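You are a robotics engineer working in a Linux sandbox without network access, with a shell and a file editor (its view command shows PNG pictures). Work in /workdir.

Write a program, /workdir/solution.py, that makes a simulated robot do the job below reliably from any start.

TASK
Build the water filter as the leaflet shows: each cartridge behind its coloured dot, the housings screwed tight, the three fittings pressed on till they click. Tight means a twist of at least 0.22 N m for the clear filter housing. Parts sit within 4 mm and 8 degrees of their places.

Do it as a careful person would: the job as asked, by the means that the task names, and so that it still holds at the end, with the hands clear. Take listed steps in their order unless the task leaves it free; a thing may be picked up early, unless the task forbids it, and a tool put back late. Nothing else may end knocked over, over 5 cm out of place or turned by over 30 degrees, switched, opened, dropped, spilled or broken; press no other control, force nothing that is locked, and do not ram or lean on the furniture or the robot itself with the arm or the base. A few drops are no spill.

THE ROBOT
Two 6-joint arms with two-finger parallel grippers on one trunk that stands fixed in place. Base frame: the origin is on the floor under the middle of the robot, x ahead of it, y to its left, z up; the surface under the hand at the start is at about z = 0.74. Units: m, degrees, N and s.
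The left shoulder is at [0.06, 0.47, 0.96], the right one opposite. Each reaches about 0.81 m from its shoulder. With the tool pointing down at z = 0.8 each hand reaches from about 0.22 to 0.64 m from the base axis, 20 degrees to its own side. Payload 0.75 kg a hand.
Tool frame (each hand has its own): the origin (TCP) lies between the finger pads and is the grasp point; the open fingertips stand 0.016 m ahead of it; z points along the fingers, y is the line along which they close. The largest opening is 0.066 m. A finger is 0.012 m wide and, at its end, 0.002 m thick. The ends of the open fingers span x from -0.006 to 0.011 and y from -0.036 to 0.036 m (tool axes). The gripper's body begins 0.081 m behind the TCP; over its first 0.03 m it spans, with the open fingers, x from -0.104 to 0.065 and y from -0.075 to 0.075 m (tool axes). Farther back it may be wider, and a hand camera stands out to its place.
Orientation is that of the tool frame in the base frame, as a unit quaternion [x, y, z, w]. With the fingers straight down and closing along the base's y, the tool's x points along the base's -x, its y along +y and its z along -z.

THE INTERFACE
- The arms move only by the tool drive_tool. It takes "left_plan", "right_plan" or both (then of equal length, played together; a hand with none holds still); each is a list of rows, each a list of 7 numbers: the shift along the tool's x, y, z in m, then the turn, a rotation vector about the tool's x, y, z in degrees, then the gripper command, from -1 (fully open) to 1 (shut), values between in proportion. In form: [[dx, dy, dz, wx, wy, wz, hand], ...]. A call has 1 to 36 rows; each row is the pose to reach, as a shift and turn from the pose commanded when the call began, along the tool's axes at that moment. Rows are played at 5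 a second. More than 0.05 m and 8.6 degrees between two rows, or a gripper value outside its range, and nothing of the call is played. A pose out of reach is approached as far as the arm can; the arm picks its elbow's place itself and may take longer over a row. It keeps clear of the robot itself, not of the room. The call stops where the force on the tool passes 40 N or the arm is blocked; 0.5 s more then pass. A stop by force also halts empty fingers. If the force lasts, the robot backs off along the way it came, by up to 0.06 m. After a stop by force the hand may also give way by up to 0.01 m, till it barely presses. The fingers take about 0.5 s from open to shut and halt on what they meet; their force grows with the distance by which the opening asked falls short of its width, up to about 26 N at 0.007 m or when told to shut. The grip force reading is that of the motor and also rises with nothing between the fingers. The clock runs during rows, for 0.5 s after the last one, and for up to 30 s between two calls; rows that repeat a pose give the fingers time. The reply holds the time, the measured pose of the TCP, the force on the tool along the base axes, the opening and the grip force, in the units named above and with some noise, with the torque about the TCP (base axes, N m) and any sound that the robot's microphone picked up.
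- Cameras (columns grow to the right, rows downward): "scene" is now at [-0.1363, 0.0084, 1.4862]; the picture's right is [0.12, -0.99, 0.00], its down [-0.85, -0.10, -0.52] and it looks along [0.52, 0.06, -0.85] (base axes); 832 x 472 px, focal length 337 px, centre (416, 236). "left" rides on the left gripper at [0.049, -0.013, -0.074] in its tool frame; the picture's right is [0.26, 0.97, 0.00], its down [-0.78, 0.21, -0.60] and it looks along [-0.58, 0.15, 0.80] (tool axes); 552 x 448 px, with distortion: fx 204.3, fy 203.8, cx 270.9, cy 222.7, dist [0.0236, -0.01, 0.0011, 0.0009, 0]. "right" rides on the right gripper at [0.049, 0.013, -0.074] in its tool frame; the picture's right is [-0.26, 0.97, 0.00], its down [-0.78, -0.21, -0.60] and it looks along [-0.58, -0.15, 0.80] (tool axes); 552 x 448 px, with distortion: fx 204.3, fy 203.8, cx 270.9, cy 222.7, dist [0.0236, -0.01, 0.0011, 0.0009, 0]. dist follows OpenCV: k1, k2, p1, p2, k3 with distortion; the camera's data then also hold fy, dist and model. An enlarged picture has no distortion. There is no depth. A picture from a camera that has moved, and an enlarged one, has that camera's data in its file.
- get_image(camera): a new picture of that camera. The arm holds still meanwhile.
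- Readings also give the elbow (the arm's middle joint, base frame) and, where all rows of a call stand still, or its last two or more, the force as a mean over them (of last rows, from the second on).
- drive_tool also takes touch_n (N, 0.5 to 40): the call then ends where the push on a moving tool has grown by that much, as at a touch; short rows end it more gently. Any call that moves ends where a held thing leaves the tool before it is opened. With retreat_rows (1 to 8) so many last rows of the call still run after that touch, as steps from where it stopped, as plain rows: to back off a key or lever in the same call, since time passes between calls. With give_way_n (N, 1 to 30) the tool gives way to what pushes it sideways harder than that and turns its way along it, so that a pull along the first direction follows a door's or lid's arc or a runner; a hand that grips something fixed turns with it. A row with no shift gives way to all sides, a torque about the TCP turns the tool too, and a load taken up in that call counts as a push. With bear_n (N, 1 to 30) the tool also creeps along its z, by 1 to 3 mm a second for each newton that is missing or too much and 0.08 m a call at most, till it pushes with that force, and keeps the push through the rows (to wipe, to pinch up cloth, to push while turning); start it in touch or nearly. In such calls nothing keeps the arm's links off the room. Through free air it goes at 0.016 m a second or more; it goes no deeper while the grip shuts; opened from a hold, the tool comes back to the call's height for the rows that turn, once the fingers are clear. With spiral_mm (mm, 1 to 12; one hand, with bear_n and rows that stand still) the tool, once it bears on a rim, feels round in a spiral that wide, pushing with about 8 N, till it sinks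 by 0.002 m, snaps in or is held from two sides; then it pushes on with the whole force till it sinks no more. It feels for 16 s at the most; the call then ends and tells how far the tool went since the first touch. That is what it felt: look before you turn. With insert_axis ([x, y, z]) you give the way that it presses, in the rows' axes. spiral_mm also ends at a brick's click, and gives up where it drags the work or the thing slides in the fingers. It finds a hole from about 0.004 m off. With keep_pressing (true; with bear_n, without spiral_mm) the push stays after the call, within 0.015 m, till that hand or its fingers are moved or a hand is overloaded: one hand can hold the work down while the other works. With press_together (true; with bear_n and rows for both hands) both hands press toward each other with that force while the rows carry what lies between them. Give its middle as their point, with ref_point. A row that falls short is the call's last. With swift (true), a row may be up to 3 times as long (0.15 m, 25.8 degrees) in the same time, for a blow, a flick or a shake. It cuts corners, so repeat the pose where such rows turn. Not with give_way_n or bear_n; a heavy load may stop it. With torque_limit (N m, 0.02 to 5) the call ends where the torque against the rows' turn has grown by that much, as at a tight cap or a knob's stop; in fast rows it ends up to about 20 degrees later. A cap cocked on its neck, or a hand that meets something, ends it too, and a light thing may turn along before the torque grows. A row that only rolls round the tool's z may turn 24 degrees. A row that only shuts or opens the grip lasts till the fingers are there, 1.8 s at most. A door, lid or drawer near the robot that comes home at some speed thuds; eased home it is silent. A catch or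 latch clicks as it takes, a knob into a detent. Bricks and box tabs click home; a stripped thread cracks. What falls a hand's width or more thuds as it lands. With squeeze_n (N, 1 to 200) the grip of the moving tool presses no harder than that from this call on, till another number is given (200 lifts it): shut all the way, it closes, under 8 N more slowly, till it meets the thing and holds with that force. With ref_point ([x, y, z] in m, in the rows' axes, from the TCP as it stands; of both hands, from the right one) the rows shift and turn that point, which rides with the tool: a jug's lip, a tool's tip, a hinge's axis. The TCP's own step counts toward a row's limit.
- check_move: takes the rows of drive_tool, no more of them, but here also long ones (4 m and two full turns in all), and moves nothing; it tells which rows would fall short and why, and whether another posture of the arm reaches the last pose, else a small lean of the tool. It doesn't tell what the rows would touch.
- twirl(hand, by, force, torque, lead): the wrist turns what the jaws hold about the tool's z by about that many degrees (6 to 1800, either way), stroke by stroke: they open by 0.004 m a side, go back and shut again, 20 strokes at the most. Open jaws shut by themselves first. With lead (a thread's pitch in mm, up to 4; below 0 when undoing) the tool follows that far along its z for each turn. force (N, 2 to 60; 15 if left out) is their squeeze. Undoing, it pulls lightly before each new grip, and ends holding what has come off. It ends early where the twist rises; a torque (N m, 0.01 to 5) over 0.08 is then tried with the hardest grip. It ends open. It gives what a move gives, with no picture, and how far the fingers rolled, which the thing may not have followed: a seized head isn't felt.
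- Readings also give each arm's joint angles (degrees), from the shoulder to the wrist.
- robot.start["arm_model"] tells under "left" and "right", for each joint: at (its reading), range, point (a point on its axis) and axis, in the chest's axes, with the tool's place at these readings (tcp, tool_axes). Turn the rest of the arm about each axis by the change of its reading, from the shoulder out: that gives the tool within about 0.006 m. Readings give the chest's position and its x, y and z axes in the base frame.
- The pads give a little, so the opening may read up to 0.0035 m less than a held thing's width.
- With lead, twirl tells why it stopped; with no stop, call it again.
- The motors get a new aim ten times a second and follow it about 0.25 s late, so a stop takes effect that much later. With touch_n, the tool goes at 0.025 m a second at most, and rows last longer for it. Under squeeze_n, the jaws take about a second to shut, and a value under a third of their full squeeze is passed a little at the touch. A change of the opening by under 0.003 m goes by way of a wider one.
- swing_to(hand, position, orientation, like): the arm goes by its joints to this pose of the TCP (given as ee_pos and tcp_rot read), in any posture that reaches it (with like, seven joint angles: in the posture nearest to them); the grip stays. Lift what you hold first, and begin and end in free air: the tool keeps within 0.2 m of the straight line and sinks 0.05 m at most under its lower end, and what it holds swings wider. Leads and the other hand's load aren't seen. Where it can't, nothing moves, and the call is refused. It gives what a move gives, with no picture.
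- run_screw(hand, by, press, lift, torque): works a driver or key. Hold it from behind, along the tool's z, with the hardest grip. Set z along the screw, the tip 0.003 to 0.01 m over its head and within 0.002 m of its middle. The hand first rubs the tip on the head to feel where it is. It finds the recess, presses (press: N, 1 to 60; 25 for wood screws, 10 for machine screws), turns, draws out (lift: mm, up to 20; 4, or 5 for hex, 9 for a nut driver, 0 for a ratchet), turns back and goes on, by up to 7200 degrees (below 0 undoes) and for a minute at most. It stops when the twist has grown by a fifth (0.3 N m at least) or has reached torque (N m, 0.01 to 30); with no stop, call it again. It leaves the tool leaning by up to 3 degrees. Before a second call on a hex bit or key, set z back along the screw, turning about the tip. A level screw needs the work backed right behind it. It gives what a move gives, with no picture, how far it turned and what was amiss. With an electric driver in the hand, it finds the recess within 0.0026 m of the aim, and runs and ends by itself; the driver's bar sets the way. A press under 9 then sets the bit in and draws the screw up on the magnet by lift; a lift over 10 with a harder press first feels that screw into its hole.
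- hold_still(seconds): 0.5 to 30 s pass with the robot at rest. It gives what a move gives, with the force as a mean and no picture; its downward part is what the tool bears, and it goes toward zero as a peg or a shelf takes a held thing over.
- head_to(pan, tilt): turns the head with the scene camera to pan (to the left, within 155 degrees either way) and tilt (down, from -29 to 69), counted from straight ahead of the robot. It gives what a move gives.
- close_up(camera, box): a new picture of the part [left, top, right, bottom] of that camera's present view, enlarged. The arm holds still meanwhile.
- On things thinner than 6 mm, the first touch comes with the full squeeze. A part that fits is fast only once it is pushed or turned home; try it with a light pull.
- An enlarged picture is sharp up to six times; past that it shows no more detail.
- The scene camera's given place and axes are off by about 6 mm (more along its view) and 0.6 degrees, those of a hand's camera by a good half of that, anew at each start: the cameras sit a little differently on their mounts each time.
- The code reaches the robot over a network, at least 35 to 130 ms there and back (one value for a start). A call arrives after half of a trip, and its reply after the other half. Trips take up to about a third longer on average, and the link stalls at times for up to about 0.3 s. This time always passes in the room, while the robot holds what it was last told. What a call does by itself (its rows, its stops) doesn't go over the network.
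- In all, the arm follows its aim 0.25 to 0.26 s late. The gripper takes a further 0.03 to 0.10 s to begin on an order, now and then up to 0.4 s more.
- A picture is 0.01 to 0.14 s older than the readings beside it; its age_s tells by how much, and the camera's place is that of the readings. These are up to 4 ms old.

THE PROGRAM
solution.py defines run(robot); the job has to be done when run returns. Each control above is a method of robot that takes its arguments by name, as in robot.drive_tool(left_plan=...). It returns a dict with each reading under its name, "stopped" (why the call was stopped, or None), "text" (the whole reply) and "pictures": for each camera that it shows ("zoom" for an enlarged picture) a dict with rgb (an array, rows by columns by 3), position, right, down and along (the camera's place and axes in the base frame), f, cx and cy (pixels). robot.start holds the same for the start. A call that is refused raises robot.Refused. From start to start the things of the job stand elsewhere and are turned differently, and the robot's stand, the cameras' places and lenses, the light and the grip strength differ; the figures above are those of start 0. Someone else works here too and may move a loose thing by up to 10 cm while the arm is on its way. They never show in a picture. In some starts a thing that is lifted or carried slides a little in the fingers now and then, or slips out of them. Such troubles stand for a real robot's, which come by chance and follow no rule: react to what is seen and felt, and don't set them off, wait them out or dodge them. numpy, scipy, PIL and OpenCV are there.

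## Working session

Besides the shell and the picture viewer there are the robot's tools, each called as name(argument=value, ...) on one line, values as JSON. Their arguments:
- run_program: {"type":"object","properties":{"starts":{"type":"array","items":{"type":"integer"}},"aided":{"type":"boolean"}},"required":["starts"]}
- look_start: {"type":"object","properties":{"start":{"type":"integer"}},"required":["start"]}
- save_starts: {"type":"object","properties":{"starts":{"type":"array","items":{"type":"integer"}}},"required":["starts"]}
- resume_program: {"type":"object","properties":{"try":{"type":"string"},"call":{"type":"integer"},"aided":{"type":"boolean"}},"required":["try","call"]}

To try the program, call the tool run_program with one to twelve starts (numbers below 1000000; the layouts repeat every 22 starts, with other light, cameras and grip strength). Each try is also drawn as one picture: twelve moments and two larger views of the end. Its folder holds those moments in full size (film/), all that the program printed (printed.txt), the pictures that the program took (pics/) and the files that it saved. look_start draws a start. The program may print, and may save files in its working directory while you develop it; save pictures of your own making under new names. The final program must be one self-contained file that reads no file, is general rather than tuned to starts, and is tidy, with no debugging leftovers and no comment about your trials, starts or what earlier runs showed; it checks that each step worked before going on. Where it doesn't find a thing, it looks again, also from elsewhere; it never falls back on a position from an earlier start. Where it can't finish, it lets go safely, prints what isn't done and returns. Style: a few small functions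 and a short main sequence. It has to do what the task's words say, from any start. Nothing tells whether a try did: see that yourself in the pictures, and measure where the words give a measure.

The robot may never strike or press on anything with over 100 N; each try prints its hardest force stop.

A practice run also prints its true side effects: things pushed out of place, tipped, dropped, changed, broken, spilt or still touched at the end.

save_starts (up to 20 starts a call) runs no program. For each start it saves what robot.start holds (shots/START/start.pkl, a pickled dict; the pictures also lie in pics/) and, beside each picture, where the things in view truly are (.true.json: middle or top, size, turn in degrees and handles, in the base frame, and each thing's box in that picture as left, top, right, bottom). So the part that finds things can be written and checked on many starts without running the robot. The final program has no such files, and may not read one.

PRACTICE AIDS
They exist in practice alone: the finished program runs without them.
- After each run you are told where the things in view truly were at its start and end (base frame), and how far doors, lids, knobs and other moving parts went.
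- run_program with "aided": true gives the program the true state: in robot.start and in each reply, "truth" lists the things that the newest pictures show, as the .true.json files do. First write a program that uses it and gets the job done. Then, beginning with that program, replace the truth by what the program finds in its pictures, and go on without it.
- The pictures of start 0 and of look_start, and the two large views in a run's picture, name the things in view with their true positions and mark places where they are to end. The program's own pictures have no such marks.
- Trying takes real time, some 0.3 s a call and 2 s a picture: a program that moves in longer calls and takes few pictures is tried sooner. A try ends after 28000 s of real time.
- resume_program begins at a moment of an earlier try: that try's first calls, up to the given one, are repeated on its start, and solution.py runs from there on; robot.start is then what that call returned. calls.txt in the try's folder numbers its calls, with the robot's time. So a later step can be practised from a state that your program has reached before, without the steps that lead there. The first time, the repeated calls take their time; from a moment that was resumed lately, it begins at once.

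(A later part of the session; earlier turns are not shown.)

```bash
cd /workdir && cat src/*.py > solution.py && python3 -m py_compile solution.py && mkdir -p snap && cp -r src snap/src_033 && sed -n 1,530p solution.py
```

```text
"""Builds the water filter of the leaflet: rings, cartridges, end pieces, housings, fittings."""
from collections import namedtuple
from functools import partial
from itertools import permutations, product
from operator import attrgetter

import cv2
import numpy as np
from numpy import radians
from numpy.linalg import cholesky, inv, norm
from scipy.linalg import block_diag
from scipy.ndimage import gaussian_filter1d
from scipy.spatial.transform import Rotation

TABLE = 0.74
UP = np.array([0.0, 0.0, 1.0])
CIRCLE = np.array([(np.cos(angle), np.sin(angle), 0) for angle in np.arange(12) * np.pi / 6])
Fit = namedtuple("Fit", "pose unknowns covariance quality count")
Sighting = namedtuple("Sighting", "sureness pose shape credence")
Colour = namedtuple("Colour", "red blue hue_spread light light_spread")
CLEAR, SURE, SEEN = 0.35, 0.26, 0.18
TOE = 25.0
FACETS = 0.00012
FAINT = 12.0
EDGE_NOISE = 1.5

# ---------------------------------------------------------------- geometry

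def frame(position=(0, 0, 0), rotvec=(0, 0, 0)):
    T = np.eye(4)
    T[:3, :3] = cv2.Rodrigues(np.array(rotvec, float))[0]
    T[:3, 3] = position
    return T


def twisted(T, twist):
    """T after a shift and a turn, both given in its own axes."""
    return T @ frame(twist[:3], twist[3:])


def difference(A, B):
    """The twist that takes B to A."""
    D = inv(B) @ A
    return np.r_[D[:3, 3], Rotation.from_matrix(D[:3, :3]).as_rotvec()]


def apply(T, points):
    return np.asarray(points, float) @ T[:3, :3].T + T[:3, 3]


def raised(T, height):
    return frame(UP * height) @ T


def yaw_of(T):
    """The turn about the upright axis, for a thing that stands and for a tool alike."""
    return np.arctan2(-T[0, 1], T[1, 1])


def tool_pose(position, azimuth, tilt):
    """A tool that points toward the azimuth, tilted that far from straight down."""
    return frame(position, UP * azimuth) @ frame(rotvec=(0, np.pi - tilt, 0))


def line(A, B, step):
    """Poses from A to B, at most step apart (a radian counts as 0.3 m)."""
    twist = difference(B, A)
    count = int(max(norm(twist[:3]), norm(twist[3:]) * 0.3) / step) + 1
    return [twisted(A, twist * k / count) for k in range(1, count + 1)]


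def wrapped(angle):
    return (angle + np.pi) % (2 * np.pi) - np.pi


def unit(v):
    return v / (norm(v, axis=-1, keepdims=True) + 1e-12)


def deviations(mm, degrees):
    """Standard deviations of a twist; each of the two may be one number or three."""
    return np.r_[np.ones(3) * mm / 1000, np.ones(3) * radians(degrees)]


def peaks(spots, merit, spacing, count, least):
    """The spots of highest merit that lie some way apart."""
    best = []
    while len(best) < count and merit.max(initial=least) > least:
        best.append(spots[merit.argmax()])
        merit = np.where(norm(spots - best[-1], axis=1) < spacing, least, merit)
    return best


def placed(cylinders, T):
    """Upright cylinders (x, y, radius, bottom, top) that are given in the frame T."""
    middles = apply(T, np.c_[cylinders[:, :2], cylinders[:, 3:].mean(1)])
    return np.c_[middles[:, :2], cylinders[:, 2], middles[:, 2:] + np.diff(cylinders[:, 3:]) * (-0.5, 0.5)]


def hidden_by(points, eye, cylinders):
    """Which points lie behind upright cylinders, seen from eye."""
    hidden = np.zeros(len(points), bool)
    ray = eye - points
    for x, y, radius, bottom, top in cylinders:
        q = points[:, :2] - (x, y)
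        a, b = (ray[:, :2] ** 2).sum(1) + 1e-12, (q * ray[:, :2]).sum(1)
        root = np.sqrt(np.maximum(b * b - a * ((q ** 2).sum(1) - radius ** 2), 0))
        span = np.sort((np.array([[bottom], [top]]) - points[:, 2]) / (ray[:, 2] + 1e-12), axis=0)
        hidden |= np.maximum(np.maximum((-b - root) / a, span[0]), 1e-3) < np.minimum((root - b) / a, span[1])
    return hidden


# ---------------------------------------------------------------- edge models
# An edge model is an array with one row for each point: its place (3), its tangent (3),
# a direction that leads out of the surface there (3), and the contrast expected across it.

ANY, LIGHT, DARK, RED, BLUE, GREEN, BRASS, PALE = range(8)
CONTRAST = np.array([[0, 0, 0], [.33, .33, .33], [-.33, -.33, -.33], [1, -1, 0], [-1, 0, 1],
                     [-1, 1, 0], [0, 0, -.8], [-.7, 0, 1]], np.float32)
ANY_STEP = np.array([0.6, 0, 0, 0, 0, 0.6, 0, 0])


def line_edges(a, b, outward, contrast, step):
    a, b = np.array(a, float), np.array(b, float)
    count = max(int(norm(b - a) / step), 1)
    points = a + (b - a) * (np.arange(count)[:, None] + 0.5) / count
    return np.c_[points, np.tile(np.r_[unit(b - a), outward, contrast], (count, 1))]


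def turned_edges(profile, eye, step, at=(0, 0)):
    """The outline of a turned shape. The profile runs from the top down in rows of radius and
    height (mm), contrast as an outline and contrast as an inner crease (None: not looked for)."""
    r, z = np.array([row[:2] for row in profile]).T / 1000
    eye = eye - (*at, 0)
    bearing, distance = np.arctan2(eye[1], eye[0]), np.hypot(*eye[:2])
    count = max(int(2 * np.pi * abs(r).max() / step), 12)
    angle = bearing + np.arange(count) * 2 * np.pi / count
    radial, around = [np.c_[np.cos(a), np.sin(a), 0 * a] for a in (angle, angle + np.pi / 2)]
    out, up = -np.diff(z), np.diff(r)
    facing = out[:, None] * (radial @ eye - r[:-1, None]) + (up * (eye[2] - z[:-1]))[:, None] > 0
    facing = np.vstack([np.full(count, eye[2] > z[0]), facing, np.full(count, eye[2] < z[-1])])
    edges = [np.zeros((0, 10))]
    for k, (_, _, outline, crease) in enumerate(profile):
        for seen, contrast in ((facing[k] != facing[k + 1], outline), (facing[k] & facing[k + 1], crease)):
            if contrast is not None:
                edges.append(np.c_[radial * r[k] + (0, 0, z[k]), around, radial, np.full(count, contrast)][seen])
        if k + 1 < len(r) and out[k] > step / 2 and outline is not None:
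            cosine = (r[k] - up[k] * (eye[2] - z[k]) / out[k]) / distance
            for a in (bearing + np.arccos(cosine) * np.array([1, -1]) if abs(cosine) < 1 else ()):
                u = np.array([np.cos(a), np.sin(a), 0])
                edges.append(line_edges(u * r[k] + (0, 0, z[k]), u * r[k + 1] + (0, 0, z[k + 1]), u, outline, step))
    return np.vstack(edges) + np.r_[at, np.zeros(8)]


def moved_edges(model, T, eye):
    """The edges of a model whose own frame lies at T."""
    edges = model(apply(inv(T), eye))
    return np.c_[apply(T, edges[:, :3]), edges[:, 3:6] @ T[:3, :3].T, edges[:, 6:9] @ T[:3, :3].T, edges[:, 9]]


def tube_edges(path, radius, contrast, eye, step):
    """The outline of a tube that bends in the x-z plane, with that of its open end."""
    end = frame(path[-1], (0, np.arctan2(*(path[-1] - path[-2])[::2]), 0))
    rim = [(radius * 1000, 0, contrast, None), (radius * 1000, -0.01, None, None)]
    edges = [moved_edges(lambda eye: turned_edges(rim, eye, step), end, eye)]
    for a, b in zip(path, path[1:]):
        side = unit(np.cross(b - a, eye - a))
        edges += [line_edges(a + u * radius, b + u * radius, u, contrast, step) for u in (side, -side)]
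    return np.vstack(edges)


def base_edges(eye, step):
    edges = [turned_edges(shape, eye, step, at) for at in BOSSES for shape in (BOSS, PEG)]
    edges += [turned_edges(STUB, eye, step * 0.6, at) for at in STUBS.values()]
    for axis, side in ((0, 1), (0, -1), (1, 1), (1, -1)):
        outward, along = side * np.eye(3)[axis], np.eye(3)[1 - axis] * (SLAB[1 - axis] - 0.006)
        beyond = eye @ outward - SLAB[axis]
        if beyond < 0:
            over_bevel = eye[2] - SLAB[2] > -beyond
            middle = outward * (SLAB[axis] - BEVEL * (not over_bevel)) + (0, 0, SLAB[2] - BEVEL * over_bevel)
            edges.append(line_edges(middle - along, middle + along, outward, LIGHT, step * 1.5))
    edges = np.vstack(edges)
    solid = [(*at, *size) for at in BOSSES for size in ((0.0208, 0.028, 0.0427), (0.004, 0.043, 0.054))]
    return edges[~hidden_by(edges[:, :3], eye, solid)]


def finger_edges(width):
    edges = []
    for side in (1, -1):
        near, far, root, near_back, shoulder = (FINGER + (0, width / 2, 0)) * (1, side, 1)
        edges += [line_edges(near, far, (0, -side, 0), DARK, 0.001),
                  line_edges(far, (far + root) / 2, (0, -side, 0), DARK, 0.0015),
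                  line_edges(near_back, shoulder, (0, side, 0), DARK, 0.002)]
    return np.vstack(edges)
class Shape:
    """A kind of part: turned profiles and bent tubes about its upright axis, and where it is gripped (mm)."""

    def __init__(self, name, colour, profiles, grip_height, grip_width, tubes=()):
        self.name, self.colour, self.profiles = name, colour, profiles
        self.upright, self.lie, self.round = self, np.eye(4), not tubes
        self.grip_height, self.grip_width = grip_height / 1000, grip_width / 1000
        self.tubes = [(np.insert(path, 1, 0, axis=1) / 1000, radius / 1000, contrast) for path, radius, contrast in tubes]
        rims = np.array([row[:2] for profile in profiles for row in profile]) / 1000
        self.radius = rims[:, 0].max()
        self.solids = np.array([(0, 0, self.radius, 0, rims[:, 1].max())] + [
            (x, 0, radius, z - radius, z + radius) for path, radius, _ in self.tubes for a, b in zip(path, path[1:])
            for x, _, z in np.linspace(a, b, int(norm(b - a) / 0.009) + 2)[1:]])
        self.height = self.solids[:, 4].max()
        self.skin = np.outer(np.linspace(0.1, 0.9, 7), UP * rims[:, 1].max())
        self.hull = np.array([(x + r * np.cos(a), r * np.sin(a), z) for x, _, r, *ends in self.solids for z in ends
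                              for a in np.arange(0, 2 * np.pi, np.pi / 6 if r > 0.008 else np.pi / 2)])

    def cylinders(self, pose):
        return placed(self.solids, pose)

    def yaws(self, step):
        return radians(np.arange(0, 1 if self.round else 360, step))

    def leeway(self, mm, lean, turn):
        """A spread of its pose; a turn does not show on a round part."""
        return deviations(np.array(mm), np.array([lean, lean, turn * (not self.round)]))

    def edges(self, eye, step):
        edges = np.vstack([turned_edges(profile, eye, step) for profile in self.profiles]
                          + [tube_edges(*tube, eye, step) for tube in self.tubes])
        core = [np.array([0, 0, r - 1, z_low, z - 1]) / 1000 for profile in self.profiles
                for (r, z, *_), (_, z_low, *_) in zip(profile, profile[1:]) if z - z_low > 8]
        return edges[~hidden_by(edges[:, :3], eye, core)]


class Fallen(Shape):
    """A part on its side or on its head, a quarter turn from the shape it is righted to. Its frame lies on the table
    under its grip; the grip is given by its place on the part (x, z), its height and its width (mm)."""

    def __init__(self, righted, pitch, roll, grip, grip_height, grip_width):
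        self.righted, self.upright, self.tubes = righted, righted.upright, []
        self.name, self.colour = "fallen " + self.upright.name, righted.colour
        self.grip_height, self.grip_width = grip_height / 1000, grip_width / 1000
        self.round, self.radius = self.upright.round and pitch == 180, min(self.upright.radius, self.grip_height)
        self.lie = (frame(UP * self.grip_height, (0, -radians(pitch), 0)) @ frame(rotvec=UP * radians(roll))
                    @ frame(np.insert(grip, 1, 0) / -1000))
        balls = np.array([(x, 0, z, r) for x, _, r, bottom, top in self.upright.solids
                          for z in np.linspace(bottom, top, 2 * int((top - bottom) / (r + 0.002)) + 3)[1::2]])
        self.hull = apply(self.lie, self.upright.hull)
        self.height = self.hull[:, 2].max()
        (x, y, z), r = apply(self.lie, balls[:, :3]).T, balls[:, 3]
        top = np.minimum(z + r, self.height)
        self.solids = np.c_[x, y, r, 0 * z, top]
        self.skin = np.vstack([np.c_[x, y + side * r, (z + top) / 2][:6] for side in (-0.65, 0.65)])

    def righting(self, spin):
        """The frame of the righted shape in its own; one that is round may be tipped over any side."""
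        return frame(rotvec=UP * spin) @ self.lie @ inv(self.righted.lie)

    def edges(self, eye, step):
        return moved_edges(partial(self.upright.edges, step=step), self.lie, eye)


def outline(contrast, *corners):
    return [(*corner, contrast, None) for corner in corners]


def cartridge(name, colour, contrast):
    nub = outline(ANY if contrast == ANY else LIGHT, (4.2, 101), (5.7, 100)) + [(5.7, 95.5, None, None)]
    return Shape(name + " cartridge", colour, [nub, outline(contrast, (16.7, 94.4), (17.5, 92.9), (17.5, 0))], 60, 34.6)


WHITE = Colour(0.34, 0.328, 0.03, 0.8, 0.5)
RING = Shape("ring", Colour(0.59, 0.17, 0.08, 0.5, 0.8), [outline(RED, (28.35, 6), (28.95, 5.4), (28.95, 0.6), (28.35, 0)),
                                                          outline(RED, (-24.6, 6), (-24, 5.4), (-24, 0.6), (-24.6, 0))], 3, 58)
BEADS = np.array([(0.0265 * np.cos(a), 0.0265 * np.sin(a), 0.003, 0, 0.006) for a in np.arange(30) * np.pi / 15])
RING.skin = BEADS[::3, :3] + 0.001 * UP
CARTRIDGES = [cartridge("white", WHITE, ANY), cartridge("black", Colour(0.34, 0.33, 0.06, 0.2, 0.55), DARK),
              cartridge("green", Colour(0.24, 0.33, 0.05, 0.38, 0.7), GREEN)]
CAP = Shape("end piece", Colour(0.19, 0.51, 0.1, 0.55, 0.8), [outline(BLUE, (11.5, 12), (14, 9.5), (14, 0))], 7, 28)
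HOUSING = Shape("housing", Colour(0.32, 0.35, 0.04, 0.75, 0.8),
                [outline(PALE, (24.4, 125), (27.8, 121.8)) + [(27.8, 17, None, None)], [(28.7, 17, ANY, ANY), (28.7, 0, ANY, None)]], 94, 55.5)
ELBOW = Shape("elbow", Colour(0.327, 0.345, 0.04, 0.45, 0.7), [[(8.5, 30, ANY, None), (10.5, 28, ANY, ANY), (10.5, 0, ANY, None)]], 16, 21,
              [([(11, 21.5), (21.9, 21.5)], 6.3, ANY), ([(22.1, 21.5), (25.4, 21.5)], 5.2, BLUE)])
KNOB = Shape("knob", Colour(0.58, 0.2, 0.125, 0.6, 0.8), [outline(RED, (9.4, 20.1), (12.6, 16.7), (12.6, 0))], 12, 25)
SPOUT = Shape("spout", Colour(0.35, 0.32, 0.09, 0.5, 2), [[(9.5, 24.3, ANY, ANY), (15, 19.5, ANY, ANY), (15, 0, ANY, None)]], 80, 8,
              [([(0, 26), (0, 112), (2.5, 122), (12.5, 132), (27, 136), (39.5, 135.5), (49.5, 132.5), (55, 123), (56, 102)], 4, ANY)])
CAP_ON_EDGE, KNOB_ON_EDGE = Fallen(CAP, 90, 0, (0, 5.5), 14, 28), Fallen(KNOB, 90, 0, (0, 9), 12.6, 25)
ELBOWS_ON_SIDE = [Fallen(ELBOW, 90, roll, (7.5, 21.5), 9, 35.9) for roll in (102, -102)]
FALLEN = [*(Fallen(kind, 90, 0, (0, 47), 17.5, 34.6) for kind in CARTRIDGES), Fallen(HOUSING, 90, 0, (0, 62), 28.3, 55.5),
          CAP_ON_EDGE, Fallen(CAP_ON_EDGE, 180, 0, (0, 5.5), 6.5, 28), Fallen(KNOB_ON_EDGE, 180, 0, (0, 9), 11, 25),
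          *ELBOWS_ON_SIDE, Fallen(ELBOWS_ON_SIDE[0], 180, 90, (7.5, 21.5), 8.5, 35.9),
          *(Fallen(SPOUT, 95, roll, (0, 45), 13, 8) for roll in (92.5, -92.5))]
EASIEST_FIRST = [*CARTRIDGES[:0:-1], CAP, KNOB, HOUSING, CARTRIDGES[0], RING, ELBOW, SPOUT]

# The filter base, in its own frame: x to the back, y to the left, z up from the table.
SLAB, BEVEL = (0.060, 0.125, 0.028), 0.0034
BOSSES = [(0.022, 0.083), (0.022, 0.0), (0.022, -0.083)]
STUBS = {"elbow": (-0.042, 0.1), "knob": (-0.042, -0.04), "spout": (-0.042, -0.1)}
DOTS = np.array([[(-0.06, y + 0.0215 + side, 0.014) for side in (-0.002, 0, 0.002)] for _, y in BOSSES])
DOT_COLOURS = [Colour(0.36, 0.31, 0.05, 0.55, 0.5), Colour(0.4, 0.26, 0.2, 0.09, 0.6), Colour(0.28, 0.3, 0.04, 0.27, 0.6)]
BOSS = [(21.3, 43, ANY, None), (23, 41.2, ANY, None), (23, 33.5, None, None), (22.7, 28, None, None)]
PEG = [(4.2, 55, LIGHT, None), (5.9, 53.5, ANY, None), (5.9, 44, None, None), (5.9, 43, None, None)]
STUB = outline(BRASS, (2.6, 39.1), (4.25, 37.7), (4.25, 28))
BASE = Shape("base", Colour(0.33, 0.33, 0.3, 1, 3), [BOSS], 0, 0)
BASE.edges, BASE.hull = base_edges, np.array([(x, y, z) for x in (-1, 1) for y in (-1, 1) for z in (0, 2)]) * SLAB
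BASE.skin = np.array([(-0.022, y, SLAB[2]) for y in np.linspace(-0.11, 0.11, 12)])
BASE.solids = np.array([(*at, *size) for at in BOSSES for size in ((0.023, 0, 0.043), (0.006, 0, 0.055))]
                       + [(*at, 0.005, 0, 0.04) for at in STUBS.values()])

# The hand, in the tool's frame; a finger's y counts from its inner face.
FINGER = np.array([[8.15, 0, 16], [-1.6, 0, 16], [-20.35, 5.4, -35], [8.15, 2.16, 16], [14.5, 15.3, -15]]) / 1000
FINGER_HULL = np.array([[9, -1, 17], [-2.5, -1, 17], [9, 3.5, 17], [-2.5, 3.5, 17], [-30, 6, -60], [27, 6, -60],
                        [16, 17, -15], [26, 40, -50], [-26, 40, -50]]) / 1000
PINCH = np.array([0.0035, 0, 0.0115])
HAND_BOXES = np.array([[-35, 35, -75, 75, -111, -81], [35, 65, -33, 33, -100, -70], [-104, -35, -25, 25, -125, -81],
                       [-40, 40, -40, 40, -220, -111]]) / 1000


# ---------------------------------------------------------------- pictures

def camera_pose(data):
    axes = np.array([data["right"], data["down"], data["along"]]).T
    return frame(data["position"], Rotation.from_matrix(axes).as_rotvec())


class Picture:
    """An undistorted picture, its camera's pose, and a mask of the pixels that may be used."""

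    def __init__(self, data, pose, white=None):
        self.rgb, self.pose, self.white = data["rgb"].astype(np.float32), pose, white
        self.tones = 110 * np.log(self.rgb + TOE)
        self.focal, self.centre = data["f"], np.array([data["cx"], data["cy"]])
        self.usable = np.zeros(self.rgb.shape[:2], np.uint8)
        self.usable[4:-4, 4:-4] = 1
        self.slopes = {}

    def project(self, points):
        local = apply(inv(self.pose), points)
        return local[..., :2] / np.maximum(local[..., 2:], 0.005) * self.focal + self.centre

    def hide(self, points):
        hull = cv2.convexHull(self.project(points).clip(-3000, 3000).astype(np.int32))
        cv2.fillConvexPoly(self.usable, hull, 0)

    def colour_at(self, points):
        return np.median(sample(self.rgb, self.project(points)[None])[0], axis=0)

    def likeness(self, points, colour):
        """How like that colour the picture is at each point (hypotheses by points), from 0 to 1."""
        pixels = self.project(points)
        rgb = sample(self.rgb, pixels) / self.white + 0.01
        shares = rgb[..., ::2] / rgb.sum(-1, keepdims=True)
        off = ((shares - (colour.red, colour.blue)) ** 2).sum(-1) / colour.hue_spread ** 2
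        return np.exp(-off / 2 - (np.log(rgb.mean(-1) / colour.light) / colour.light_spread) ** 2 / 2) * sample(self.usable, pixels)

    def normals(self, edges, pose):
        points = apply(pose, edges[:, :3])
        tangent, outward = [self.project(points + 1e-4 * edges[:, k:k + 3] @ pose[:3, :3].T) - self.project(points) for k in (3, 6)]
        normals = unit(tangent)[:, ::-1] * (1, -1)
        return normals * np.where((normals * outward).sum(1) < 0, -1, 1)[:, None]

    def slope(self, contrast, blur):
        """The gradient of the colour that marks this contrast, as the height of a step."""
        if (contrast, blur) not in self.slopes:
            grey = cv2.GaussianBlur(self.tones @ CONTRAST[contrast], (0, 0), blur)
            both = np.dstack([cv2.Sobel(grey, -1, 1, 0), cv2.Sobel(grey, -1, 0, 1)])
            self.slopes[contrast, blur] = both * (-0.3 * blur) * self.usable[..., None]
        return self.slopes[contrast, blur]

    def agreement(self, pixels, normals, contrasts, blur):
        """How well the picture shows an edge at each pixel (hypotheses by points), from 0 to 1."""
        result = np.zeros(pixels.shape[:2], np.float32)
        normals = np.broadcast_to(normals, pixels.shape)
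        for contrast in np.unique(contrasts):
            these = contrasts == contrast
            for channel in [contrast] if contrast != ANY else [LIGHT, PALE]:
                g, n = sample(self.slope(channel, blur), pixels[:, these]), normals[:, these]
                across = g[..., 0] * n[..., 0] + g[..., 1] * n[..., 1]
                across = (np.abs(across) if contrast == ANY else across) - np.abs(g[..., 0] * n[..., 1] - g[..., 1] * n[..., 0])
                result[:, these] = np.maximum(result[:, these], across / (np.abs(across) + FAINT))
        return result

    def nearest_edges(self, pixels, normals, contrasts, reach):
        """For each point the way along its normal to the likeliest edge, and that edge's strength."""
        way = np.arange(-reach - 3, reach + 3.1, 0.5)
        lines = pixels[:, None] + way[:, None] * normals[:, None]
        colours = sum(sample(self.tones, lines + k * normals[:, None, ::-1] * (1, -1)) for k in (-2, 0, 2)) / 3
        change = -gaussian_filter1d(colours, 2.0, axis=1, order=1) * 6
        height = (np.einsum("nkc,nc->nk", change, CONTRAST[contrasts]) + norm(change, axis=2) * ANY_STEP[contrasts, None])[:, 5:-5]
        peak = (height[:, 1:-1] >= height[:, :-2]) & (height[:, 1:-1] > height[:, 2:]) & (height[:, 1:-1] > 0)
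        merit = peak * np.sqrt(height[:, 1:-1].clip(0)) * np.exp(-(way[6:-6] / reach) ** 2)
        best = merit.argmax(1)
        a, b, c = [height[np.arange(len(best)), best + k] for k in range(3)]
        found = merit.max(1) > 0
        return (way[6:-6][best] + 0.25 * (a - c) / np.minimum(a - 2 * b + c, -1e-6)) * found, found * b / (abs(b) + FAINT)


def sample(image, pixels):
    pixels = pixels.astype(np.float32)
    return np.concatenate([cv2.remap(image, part, None, cv2.INTER_LINEAR)
                           for part in np.array_split(pixels, len(pixels) // 30000 + 1)])


def linearise(picture, model, pose, spread):
    """A model's usable edge points in the picture, and how they move with each unknown."""
    edges = model(apply(inv(pose), picture.pose[:3, 3]), pose)
    points = apply(pose, edges[:, :3])
    keep = sample(picture.usable, picture.project(points)[None])[0] > 0 if len(points) else []
    edges, points = edges[keep], points[keep]
    pixels = picture.project(points)
    shifts = (spread[:3].T[:, None] + np.cross(spread[3:].T[:, None], edges[:, :3])) @ pose[:3, :3].T
    return pixels, picture.normals(edges, pose), edges[:, 9].astype(int), (picture.project(points + 1e-3 * shifts) - pixels) * 1e3


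def search(picture, pixels, normals, contrasts, motion):
    """A few likely values of the unknowns, found by trying many, from blurred to sharp."""
    random, size = np.random.default_rng(0), len(motion)
    stiffness = np.einsum("anc,bnc->ab", motion, motion) / len(pixels)
    trials = random.normal(size=(4000, size)) * 1.2
    widest = np.sqrt(np.linalg.eigvalsh(stiffness)[-1])
    for blur in [b for b in (8, 4, 2) if b < widest / 2.5] + [1.2]:
        step = cholesky(inv(stiffness / (1.2 * blur) ** 2 + 2 * np.eye(size)))
        for _ in range(2):
            places = pixels + np.tensordot(trials, motion, 1)
            merit = picture.agreement(places, normals, contrasts, blur).mean(1) - 0.004 * (trials ** 2).sum(1)
            best, left = [], trials[np.argsort(-merit)[:400]]
            while len(left) and len(best) < 12:
                best.append(left[0])
                left = left[(((left - left[0]) @ stiffness) * (left - left[0])).sum(1) > (0.8 * blur) ** 2]
            trials = np.vstack([best, np.repeat(best, 60, 0) + random.normal(size=(60 * len(best), size)) @ step.T * 0.6])
    return best[:4]


def refine(picture, model, pose, spread, x, reaches=(5, 4, 3, 2, 2)):
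    """The fit nearest to the unknowns x, by drawing the model's points to the picture's edges."""
    for reach in reaches:
        pixels, normals, contrasts, motion = linearise(picture, model, twisted(pose, spread @ x), spread)
        if len(pixels) < 15:
            return Fit(pose, x, np.eye(len(x)), 0.0, 0)
        offset, strength = picture.nearest_edges(pixels, normals, contrasts, reach)
        slope, step = np.einsum("knc,nc->nk", motion, normals), 0 * x
        leeway = np.hypot(reach / 3, FACETS * picture.focal / norm((pose - picture.pose)[:3, 3]))
        for _ in range(4):
            weight = strength / (1 + ((offset - slope @ step) / leeway) ** 2) ** 2
            information = slope.T @ (slope * weight[:, None]) / EDGE_NOISE ** 2 + np.eye(len(x))
            step = np.linalg.solve(information, slope.T @ (weight * offset) / EDGE_NOISE ** 2 - x)
        x = x + step
    return Fit(twisted(pose, spread @ x), x, inv(information), weight.mean(), len(weight))


def fit(picture, model, pose, spread):
    """Fit an edge model whose pose may be off by twists of spread @ (unit normal unknowns)."""
    pixels, normals, contrasts, motion = linearise(picture, model, pose, spread)
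    some = slice(None, None, len(pixels) // 250 + 1)
    guesses = search(picture, pixels[some], normals[some], contrasts[some], motion[:, some]) if len(pixels) >= 15 else []
    return max([refine(picture, model, pose, spread, x) for x in guesses or [np.zeros(spread.shape[1])]],
               key=lambda found: found.quality * min(found.count / max(len(pixels), 1), 1) - 0.004 * norm(found.unknowns) ** 2)


# ---------------------------------------------------------------- finding things on the table

def visible_edges(picture, shape, blockers):
    """The shape's edge model for this picture, less what upright cylinders hide."""
    def model(eye, pose):
        edges = shape.edges(eye, np.clip(5 * norm(eye) / picture.focal, 0.0007, 0.003))
        return edges[~hidden_by(apply(pose, edges[:, :3]), picture.pose[:3, 3], blockers)]
    return model


def outline_merits(picture, edges, pose, spots):
    """How well each edge point shows with the pose shifted to each spot."""
    pixels = picture.project(apply(pose, edges[:, :3]) + (spots - pose[:3, 3])[:, None])
    return picture.agreement(pixels, picture.normals(edges, pose), edges[:, 9].astype(int), 1.5)


def spot_merits(picture, shape, spots, yaw):
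    """How well the shape's colour and the outline of its body show at each spot."""
    likeness = picture.likeness(spots[:, None] + apply(frame(rotvec=UP * yaw), shape.skin), shape.colour).mean(1)
    merit, tiles = np.sqrt(likeness), np.round(spots[:, :2] / 0.09) @ (1, 1000)
    for tile in np.unique(tiles[likeness > 0.25]):
        these = (tiles == tile) & (likeness > 0.25)
        middle = frame(spots[these].mean(0), UP * yaw)
        edges = shape.edges(apply(inv(middle), picture.pose[:3, 3]), 0.004)
        body = edges[norm(edges[:, :2], axis=1) < shape.radius + 0.001] if shape.tubes else edges
        merit[these] *= outline_merits(picture, body, middle, spots[these]).mean(1)
    return merit * (likeness > 0.25)


def likely_spots(picture, shape, spots, count, yaws):
    return peaks(spots, np.max([spot_merits(picture, shape, spots, yaw) for yaw in yaws], 0), 0.012, count, 0.1) if len(spots) else []


def aligned(picture, shape, spot, yaws):
    """The pose near a spot that explains the most edges in the picture."""
    near, merits = spot + np.mgrid[-4:5, -4:5, :1].reshape(3, -1).T * 0.001, []
    for yaw in yaws:
        pose = frame(spot, UP * yaw)
        eye = apply(inv(pose), picture.pose[:3, 3])
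        edges = shape.edges(eye, 0.002)
        cells = picture.project(apply(pose, edges[:, :3])) / picture.focal * norm(eye) // 0.003
        distinct = np.unique(cells, axis=0, return_index=True)[1]
        merits.append((outline_merits(picture, edges[distinct], pose, near) - 0.2).sum(1))
    turn, shift = np.unravel_index(np.argmax(merits), np.shape(merits))
    return frame(near[shift], UP * yaws[turn])


def right_way_round(picture, shape, pose):
    """From -1 to 1: whether the part's nearer end shows a dark socket if it is the foot, and none if it is the top."""
    body, (_, _, radius, _, top) = pose @ shape.lie, shape.upright.solids[0]
    from_top = unit(apply(inv(body), picture.pose[:3, 3]) - UP * top / 2)[2]
    middle, face = [picture.colour_at(apply(body, CIRCLE * r + UP * top * (from_top > 0))).sum() + TOE for r in (0.002, 0.72 * radius)]
    return np.tanh(5 * (0.25 - np.log(face / middle))) * np.tanh(3 * from_top) * (shape.upright is not HOUSING)


def judge(picture, shape, pose, blockers):
    """How sure it is that the shape rests about there, its best pose, and how it ranks among the ways that the part may rest."""
    spread = np.diag(deviations(np.array([2, 2, 1]), np.array([0.7, 0.7, 4])))
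    found = refine(picture, visible_edges(picture, shape, blockers), pose, spread, np.zeros(6), (4, 3, 2.5))
    skin = apply(found.pose, shape.skin)
    seen = ~hidden_by(skin, picture.pose[:3, 3], blockers)
    sureness = found.quality * np.sqrt(picture.likeness(skin[None], shape.colour)[0] @ seen / max(seen.sum(), 0.6 * len(skin)))
    credence = sureness * (1 + 0.25 * right_way_round(picture, shape, found.pose) + 0.1 * (shape is shape.upright))
    return Sighting(sureness, frame((*found.pose[:2, 3], TABLE), UP * yaw_of(found.pose)), shape, credence)


def examine(picture, shape, spot, blockers):
    """Sightings of the shape near a spot: the best if it stands, one for each way that it may point if it has fallen."""
    sectors = np.array_split(shape.yaws(5), 1 if shape.round or shape is shape.upright else 8)
    return [judge(picture, shape, aligned(picture, shape, spot, yaws), blockers) for yaws in sectors]
# ---------------------------------------------------------------- what is known, and how well

class Belief:
    """A Kalman filter over all that is uncertain; each arm, camera and thing owns a block of it."""
```

```bash
cd /workdir && cat src/40_belief.py src/50_arm.py src/60_plan.py
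```

```text
# ---------------------------------------------------------------- what is known, and how well

class Belief:
    """A Kalman filter over all that is uncertain; each arm, camera and thing owns a block of it."""

    def __init__(self):
        self.mean, self.covariance = np.zeros(0), np.zeros((0, 0))

    def add(self, spread):
        self.mean = np.r_[self.mean, 0 * spread]
        self.covariance = block_diag(self.covariance, np.diag(spread ** 2))
        return slice(len(self.mean) - len(spread), len(self.mean))

    def state(self):
        return self.mean.copy(), self.covariance.copy()

    def restore(self, state):
        self.mean, self.covariance = (array.copy() for array in state)

    def loosen(self, block, covariance, keep=1.0):
        self.mean[block] *= keep
        self.covariance[block] *= keep
        self.covariance[:, block] *= keep
        self.covariance[block, block] += covariance

    def slope(self, pose_of):
        pose = pose_of(self.mean)
        return np.array([difference(pose_of(self.mean + step), pose) for step in np.eye(len(self.mean)) * 1e-5]).T * 1e5

    def replace(self, block, pose_of):
        """Let the block stand for the error of that pose from now on."""
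        change = np.eye(len(self.mean))
        change[block] = self.slope(pose_of)
        self.covariance = change @ self.covariance @ change.T
        self.mean[block] = 0

    def spread(self, pose_of, noise):
        """The spread of a pose, and how unit normal unknowns of that spread bear on the belief."""
        slope = self.slope(pose_of)
        spread = cholesky(slope @ self.covariance @ slope.T + np.diag(noise ** 2))
        return spread, self.covariance @ slope.T @ inv(spread).T

    def learn(self, gain, found):
        self.mean += gain @ found.unknowns
        self.covariance -= gain @ (np.eye(6) - found.covariance) @ gain.T


class Thing:
    """A thing with an uncertain pose, either in the room or on its carrier (a hand, the base)."""

    def __init__(self, belief, shape):
        self.belief, self.shape, self.block = belief, shape, belief.add(np.zeros(6))
        self.carrier, self.anchor, self.seated, self.ever_lost, self.sureness = None, None, False, False, SURE

    def local(self, x=None):
        return twisted(self.anchor, (self.belief.mean if x is None else x)[self.block])

    def pose(self, x=None):
        return self.carrier.pose(x) @ self.local(x) if self.carrier else self.local(x)

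    def foot(self):
        """Where its foot would be if it stood upright about its grip."""
        return apply(self.pose(), UP * self.shape.grip_height) - UP * self.shape.grip_height

    def forget(self):
        self.shape, self.carrier, self.anchor, self.ever_lost = self.shape.upright, None, None, True

    def put(self, anchor, spread, carrier=None):
        self.carrier, self.anchor = carrier, anchor
        self.belief.loosen(self.block, np.diag(spread ** 2), keep=0)

    def loosen(self, spread):
        self.belief.loosen(self.block, np.diag(spread ** 2))

    def regard_as_righted(self, spin):
        anchor, self.shape = self.local() @ self.shape.righting(spin), self.shape.righted
        self.put(anchor, self.shape.leeway((1, 1, 1), 2, 2), self.carrier)

    def hand_to(self, carrier):
        def relative(x):
            return inv(carrier.pose(x)) @ self.pose(x) if carrier else self.pose(x)
        anchor = relative(self.belief.mean)
        self.belief.replace(self.block, relative)
        self.carrier, self.anchor = carrier, anchor


class Camera:
    """A camera that sits a little off its given place, on the head or on a hand."""

    def __init__(self, robot, belief, name, mount_error, arm=None):
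        self.robot, self.belief, self.name, self.arm = robot, belief, name, arm
        self.block = belief.add(mount_error)
        self.white = np.full(3, 180, np.float32)
        self.mount(robot.start)

    def mount(self, reply):
        self.lens = reply["pictures"][self.name]
        self.given = (inv(self.arm.reading) if self.arm else np.eye(4)) @ camera_pose(self.lens)

    def pose(self, x=None):
        own = twisted(self.given, (self.belief.mean if x is None else x)[self.block])
        return self.arm.pose(x) @ own if self.arm else own

    def picture(self, points, fingers=False):
        """An enlarged picture that shows as much of these points as the camera sees."""
        size = np.array(self.lens["rgb"].shape[1::-1])
        points = np.vstack([points + shift for shift in np.r_[np.eye(3), -np.eye(3)] * 0.012])
        pixels = Picture(self.lens, self.pose()).project(points).clip(0, size)
        extent = size * np.clip((np.ptp(pixels, axis=0) / size).max(), 0.17, 1)
        corner = ((pixels.min(0) + pixels.max(0) - extent) / 2).clip(0, size - extent)
        reply = self.robot.close_up(camera=self.name, box=[int(v) for v in (*corner, *(corner + extent))])
        picture = Picture(reply["pictures"]["zoom"], self.pose(), self.white)
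        for side in (1, -1) if self.arm and not fingers else ():
            picture.hide(apply(self.arm.pose(), (FINGER_HULL + (0, self.arm.width / 2, 0)) * (1, side, 1)))
        return picture

# ---------------------------------------------------------------- arms

UPPER_ARM, FOREARM, HAND = 0.3059, 0.3, 0.2
ELBOW_CRANK = radians([0, -11.31, 11.31, 0, 0, 0])
JOINTS = [0, 1, 3, 4, 5, 6]
OPEN = 0.066
STICKING = 0.016
MOST_LEAD = np.array([[0.025], [0.1]])
FLEX = deviations(1.3, 0.4)
DROOP = radians([0, 1.2, 0, 0, 0, 0])


class Setback(Exception):
    """A step did not work; it may after a new look."""


class Arm:
    """An arm whose readings are off by joint offsets and flex, and whose joints stick."""

    def __init__(self, robot, belief, side):
        self.robot, self.belief, self.side = robot, belief, side
        model = robot.start["arm_model"][side]
        self.shoulder = np.add(model["point"][1], robot.start["chest position"])
        self.mirror = np.where([1, 0, 0, 1, 0, 1], -np.sign(self.shoulder[1]), 1)
        self.limits = np.sort((radians(model["range"])[JOINTS].T - ELBOW_CRANK) * self.mirror, axis=0)
        self.limits += radians([[3, 3, 30, 4, 4, 4], [-3, -2, -8, -4, -4, -4]])
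        self.offsets = belief.add(np.r_[radians([1.5, 1.5, 1.5, 2, 2, 3.5]), 0.002, 0.002, 0.002])
        self.flex = belief.add(FLEX)
        self.reading, self.opening, self.lead, self.mishaps = None, OPEN, np.zeros((2, 3)), []
        self.rest = tool_pose(self.shoulder + (0.2, 0, 0.1), 0, 0)
        self.read(robot.start)
        self.command = self.reading
        self.camera = Camera(robot, belief, side, deviations(np.array([3.5, 3.5, 6]), 0.4), self)

    def forward(self, angles):
        azimuth, lean, elbow, *wrist = angles
        T = frame(self.shoulder, UP * azimuth) @ frame(rotvec=(0, lean, 0)) @ frame(UP * UPPER_ARM, (0, elbow, 0))
        return T @ frame(UP * FOREARM, UP * wrist[0]) @ frame(rotvec=(0, wrist[1], 0)) @ frame(UP * HAND, UP * wrist[2])

    def inverse(self, poses, roll=0.0):
        """Joint angles for the poses, stretched out where too far, with the forearm's roll near roll."""
        poses = np.array(poses)
        wrist = poses[:, :3, 3] - HAND * poses[:, :3, 2] - self.shoulder
        span = norm(wrist, axis=1)
        azimuth = np.arctan2(wrist[:, 1], wrist[:, 0])
        elbow = np.arccos(((span ** 2 - UPPER_ARM ** 2 - FOREARM ** 2) / (2 * UPPER_ARM * FOREARM)).clip(-1, 0.98))
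        lean = np.arccos(wrist[:, 2] / span) - np.arctan2(FOREARM * np.sin(elbow), UPPER_ARM + FOREARM * np.cos(elbow))
        R = Rotation.from_euler("ZY", np.c_[azimuth, lean + elbow]).inv().as_matrix() @ poses[:, :3, :3]
        flip = np.where(R[:, 0, 2] * np.cos(roll) + R[:, 1, 2] * np.sin(roll) < 0, -1, 1)
        return np.c_[azimuth, lean, elbow, np.arctan2(flip * R[:, 1, 2], flip * R[:, 0, 2]),
                     flip * np.arccos(R[:, 2, 2].clip(-1, 1)), np.arctan2(flip * R[:, 2, 1], -flip * R[:, 2, 0])]

    def pose(self, x=None):
        """Where the tool truly is."""
        x = self.belief.mean if x is None else x
        return frame(x[self.offsets][6:]) @ twisted(self.forward(self.angles + x[self.offsets][:6]), x[self.flex])

    def parked(self):
        return norm(difference(self.pose(), self.rest)) < 0.15

    def angles_for(self, poses, roll=0.0):
        """What the joints read when the tool is truly at these poses."""
        x = self.belief.mean
        return self.inverse(frame(-x[self.offsets][6:]) @ np.array(poses) @ inv(twisted(np.eye(4), x[self.flex])),
                            roll) - x[self.offsets][:6]

    def within_reach(self, pose, span=0.57):
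        """The pose, drawn toward the shoulder where the wrist would be farther from it than the span."""
        wrist = apply(pose, (0, 0, -HAND)) - self.shoulder
        return frame(wrist * (1, 1, 0) * min(np.sqrt(max(span ** 2 - wrist[2] ** 2, 0.01)) / norm(wrist[:2]) - 1, 0)) @ pose

    def read(self, reply):
        before, self.reply = self.reading, reply
        self.reading = frame(reply[self.side + "_ee_pos"], Rotation.from_quat(reply[self.side + "_tcp_rot"]).as_rotvec())
        self.angles = self.inverse([self.reading], radians(reply[self.side + "_joint angles"][4]) * self.mirror[3])[0]
        self.width, self.force = reply[self.side + "_gripper_width"], np.array(reply[self.side + "_force"])
        if before is not None:
            keep = np.exp(-norm(difference(self.reading, before) * [4, 4, 4, 1, 1, 1]))
            self.belief.loosen(self.flex, np.diag(FLEX ** 2) * (1 - keep ** 2), keep)

    def order(self, control, **arguments):
        try:
            self.read(getattr(self.robot, control)(**arguments))
        except self.robot.Refused as refusal:
            raise Setback(str(refusal))
        if "left the tool" in self.reply["text"]:
            self.command = self.reading
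            raise Setback("the part has slipped out of the fingers")

    def drive(self, commands, **options):
        """Play commanded poses; tells why it stopped, if it did."""
        for first in range(0, len(commands), 36):
            twists = [difference(pose, self.command) for pose in commands[first:first + 36]]
            rows = [[*t[:3].tolist(), *np.degrees(t[3:]).tolist(), 1 - 2 * self.opening / OPEN] for t in twists]
            self.order("drive_tool", **{self.side + "_plan": rows}, **options)
            if self.reply["stopped"] or "bear_n" in options:
                self.command = self.reading
                return self.reply["stopped"]
            if "out of reach" in self.reply["text"]:
                self.command = self.aim(self.angles)
                return None
            self.command = twisted(self.command, twists[-1])

    def aim(self, angles):
        """The command that brings the joints to these readings from above."""
        reading = self.forward(angles)
        return twisted(reading, (self.lead @ reading[:3, :3]).ravel())

    def lag(self):
        """The shift and turn by which the tool trails its command, in the room's axes."""
        return difference(self.command, self.reading).reshape(2, 3) @ self.reading[:3, :3].T

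    def follow(self, poses, step=0.025, **options):
        stops, angles = [self.command], self.angles
        for pose in poses:
            angles = self.angles_for([pose], angles[3])[0]
            stops.append(self.aim(angles))
        return self.drive([T for a, b in zip(stops, stops[1:]) for T in line(a, b, step)], **options)

    def lift(self, height, step, back=UP):
        self.follow([frame(back * (height + STICKING)) @ self.pose()], step)

    def lower(self, pose, point=PINCH, tolerance=0.015, back=UP):
        """Come down on a pose, where the joints' friction acts alike each time, till the point is over its place."""
        for attempt in range(12):
            rise = max(STICKING + 0.008 - (self.pose() - pose)[:3, 3] @ back * 2.5, 0)
            if self.follow([frame(back * rise) @ pose, pose] if rise > 0.003 else [pose], 0.012):
                raise Setback("the hand met something on its way down")
            self.lead = (self.lead + (self.lag() - self.lead) / (attempt + 1.2)).clip(-MOST_LEAD, MOST_LEAD)
            off = apply(self.pose(), point) - apply(pose, point)
            miss = norm(off - 0.7 * back * (off @ back))
            if miss < tolerance * (1 + 0.05 * attempt):
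                return
        if miss > tolerance + 0.004:
            raise Setback("the hand does not get where it should")

    def bear(self, force, rows=6, **options):
        """Creep straight down till the tool pushes with that force; tells whether something clicked."""
        self.drive([self.command] * rows, bear_n=force, insert_axis=(-UP @ self.pose()[:3, :3]).tolist(), **options)
        return "snap" in self.reply["text"] or "click" in self.reply["text"]

    def swing(self, angles):
        """Go to these joint angles, in rows if the arm finds no way of its own."""
        pose = self.forward(angles)
        like = np.insert(np.degrees(angles * self.mirror + ELBOW_CRANK), 2, 0)
        try:
            self.order("swing_to", hand=self.side, position=pose[:3, 3].tolist(), like=like.tolist(),
                       orientation=Rotation.from_matrix(pose[:3, :3]).as_quat().tolist())
            self.command = self.reading if self.reply["stopped"] else pose
        except Setback:
            stops = [self.command] + [self.forward(between) for between in np.linspace(self.angles, angles, 13)[1:]]
            self.drive([T for a, b in zip(stops, stops[1:]) for T in line(a, b, 0.03)])
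        if self.reply["stopped"]:
            raise Setback(self.reply["stopped"])

    def grip(self, opening, **options):
        self.opening = float(np.clip(opening, 0, OPEN))
        self.drive([self.command], **options)

# ---------------------------------------------------------------- planning

CRUISE = TABLE + 0.2
FINGER_ROOM = 0.022
TRUNK_FRONT, TRUNK_TOP = 0.186, 0.836
OTHER_KIT = -0.37
TILTS, AZIMUTHS = radians(np.arange(0, 61, 5)), radians(np.arange(0, 360, 10))
Grasp = namedtuple("Grasp", "arm tilt azimuth turn")
Move = namedtuple("Move", "cost grasp part seat")
Seat = namedtuple("Seat", "shape host at yaw entry clearance", defaults=[0, 0])


def hand_points(opening):
    """Points on the hand's surface, but for the very fingertips."""
    finger = np.array([(x, y, z) for z in np.arange(-0.07, 0.01, 0.013) for y in (0.003, min(0.04, 0.01 - 0.55 * z))
                       for x in (0.011 - 0.22 * z, 0.002, -0.007 + 0.37 * z)]) + (0, opening / 2, 0)
    boxes = [np.array(np.meshgrid(*[np.linspace(a, b, int((b - a) / 0.024) + 2) for a, b in box.reshape(3, 2)])).reshape(3, -1).T
             for box in HAND_BOXES]
    return np.vstack([finger, finger * (1, -1, 1), *boxes])


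def gap_to_cylinders(points, cylinders):
    x, y, z = np.moveaxis(points, -1, 0).astype(np.float32, order="C")
    gap = np.ones_like(x)
    for u, v, radius, bottom, top in np.float32(cylinders):
        gap = np.minimum(gap, np.maximum(np.sqrt((x - u) ** 2 + (y - v) ** 2) - radius, np.maximum(z - top, bottom - z)))
    return gap


def gap_to_fixtures(points, bench, base):
    """The gap to the two leaflets, the other kit, the robot's own trunk, the slab and the table."""
    x, y, z = np.moveaxis(apply(inv(bench), points), -1, 0)
    leaflets = np.max([0.08 + 0.3 * z - x, z - 0.3, np.minimum(abs(y) - 0.2, y + 0.41)], axis=0)
    slab = (abs(apply(inv(base), points)) - SLAB).max(-1)
    trunk = np.maximum(points[..., 0] - TRUNK_FRONT, points[..., 2] - TRUNK_TOP)
    return np.min([leaflets, np.maximum(y - OTHER_KIT, z - 0.015), trunk, slab + 0.008, z + 0.008], axis=0)


def crowding(gap):
    return np.where(gap < 0.004, np.inf, (np.maximum(0.025 - gap, 0) / 0.01) ** 2)


def grasp_poses(foot, shape, azimuths, tilts=TILTS):
    """The tool's poses, by tilt and azimuth, that pinch a part whose foot is there."""
    poses = []
    for tilt in tilts:
        tip = max((FINGER[:2] - PINCH) @ (np.sin(tilt), 0, np.cos(tilt)))
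        point = foot + UP * max(shape.grip_height, tip - 0.001)
        poses.append([tool_pose(point, azimuth, tilt) @ frame(-PINCH) for azimuth in azimuths])
    return np.array(poses)


def carried(poses, points):
    return points @ poses[..., :3, :3].swapaxes(-1, -2) + poses[..., None, :3, 3]


def opening_for(shape):
    return min(OPEN, shape.grip_width + FINGER_ROOM)


def strain(arm, poses, lift, cruise):
    """The cost of working between these poses and lift above them, and of getting there; endless where the arm cannot."""
    low = angles = arm.angles_for(poses)
    cost = (radians(35) / low[:, 2]) ** 3 + (low[:, 2] / radians(130)) ** 8
    for height in sorted([0, lift, cruise / 2, cruise]):
        angles = arm.angles_for(raised(poses, height), angles[:, 3])
        margin = np.minimum(angles - arm.limits[0], arm.limits[1] - angles) + np.eye(6)[2] * (height > lift)
        margin, bend = margin.min(1), angles[:, 4] * np.sign(low[:, 4])
        cost += np.where((margin < 0) | (bend < radians(10)), np.inf, np.exp(-margin / 0.12) + np.exp(1 - bend / 0.25)) / 2
    wrist = raised(poses, cruise)[:, :3] @ (0, 0, -HAND, 1)
    cost += np.where(norm(wrist - arm.shoulder, axis=1) > 0.63, np.inf, 0)
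    return cost + 0.7 * (low[:, 3] ** 2 + (low[:, 5] / 1.5) ** 2) * (1 - 0.7 * (low[:, 4] > 0.9))


def own_costs(shape):
    """The cost of each tilt and azimuth. A nozzle or neck must point out between the fingers, ahead or back,
    unless the fingers lean far enough to reach in under the neck; a fallen part is gripped square across."""
    tilts, angle = TILTS[:, None], abs(wrapped(AZIMUTHS))
    room = np.where((tilts > radians(38)) & (shape is SPOUT), radians(51) + tilts, radians(15.5) + 0.3 * tilts)
    aside = np.minimum(angle / room, (np.pi - angle) / radians(12)) * (not shape.round)
    return tilts / 0.3 + np.where(aside > (1 if shape is shape.upright else 0.1), np.inf, 3 * aside ** 4)


def way_back(tool, shape):
    """The way on which an open hand leaves a part, and comes to it: upward, but along itself from under the spout's neck."""
    return -tool[:3, 2] if shape is SPOUT else UP


def steps_of(angle):
    return int(round(angle / AZIMUTHS[1])) % len(AZIMUTHS)


def carry_costs(source, own, target):
    """The cost of a carry between two stations, by arm, tilt, azimuth and the turn that the part ends with at the target."""
    count = np.arange(len(AZIMUTHS))
    return (source + own)[..., None] + target[:, :, (count[:, None] + count) % len(count)]


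def cheapest(costs, arms, turn=None):
    """The least of such costs and its grasp, for any turn or for the one given."""
    costs = costs if turn is None else costs[..., [steps_of(turn)]]
    arm, tilt, azimuth, steps = np.unravel_index(costs.argmin(), costs.shape)
    return costs.min(), Grasp(arms[arm], TILTS[tilt], AZIMUTHS[azimuth], AZIMUTHS[steps] if turn is None else turn)
```

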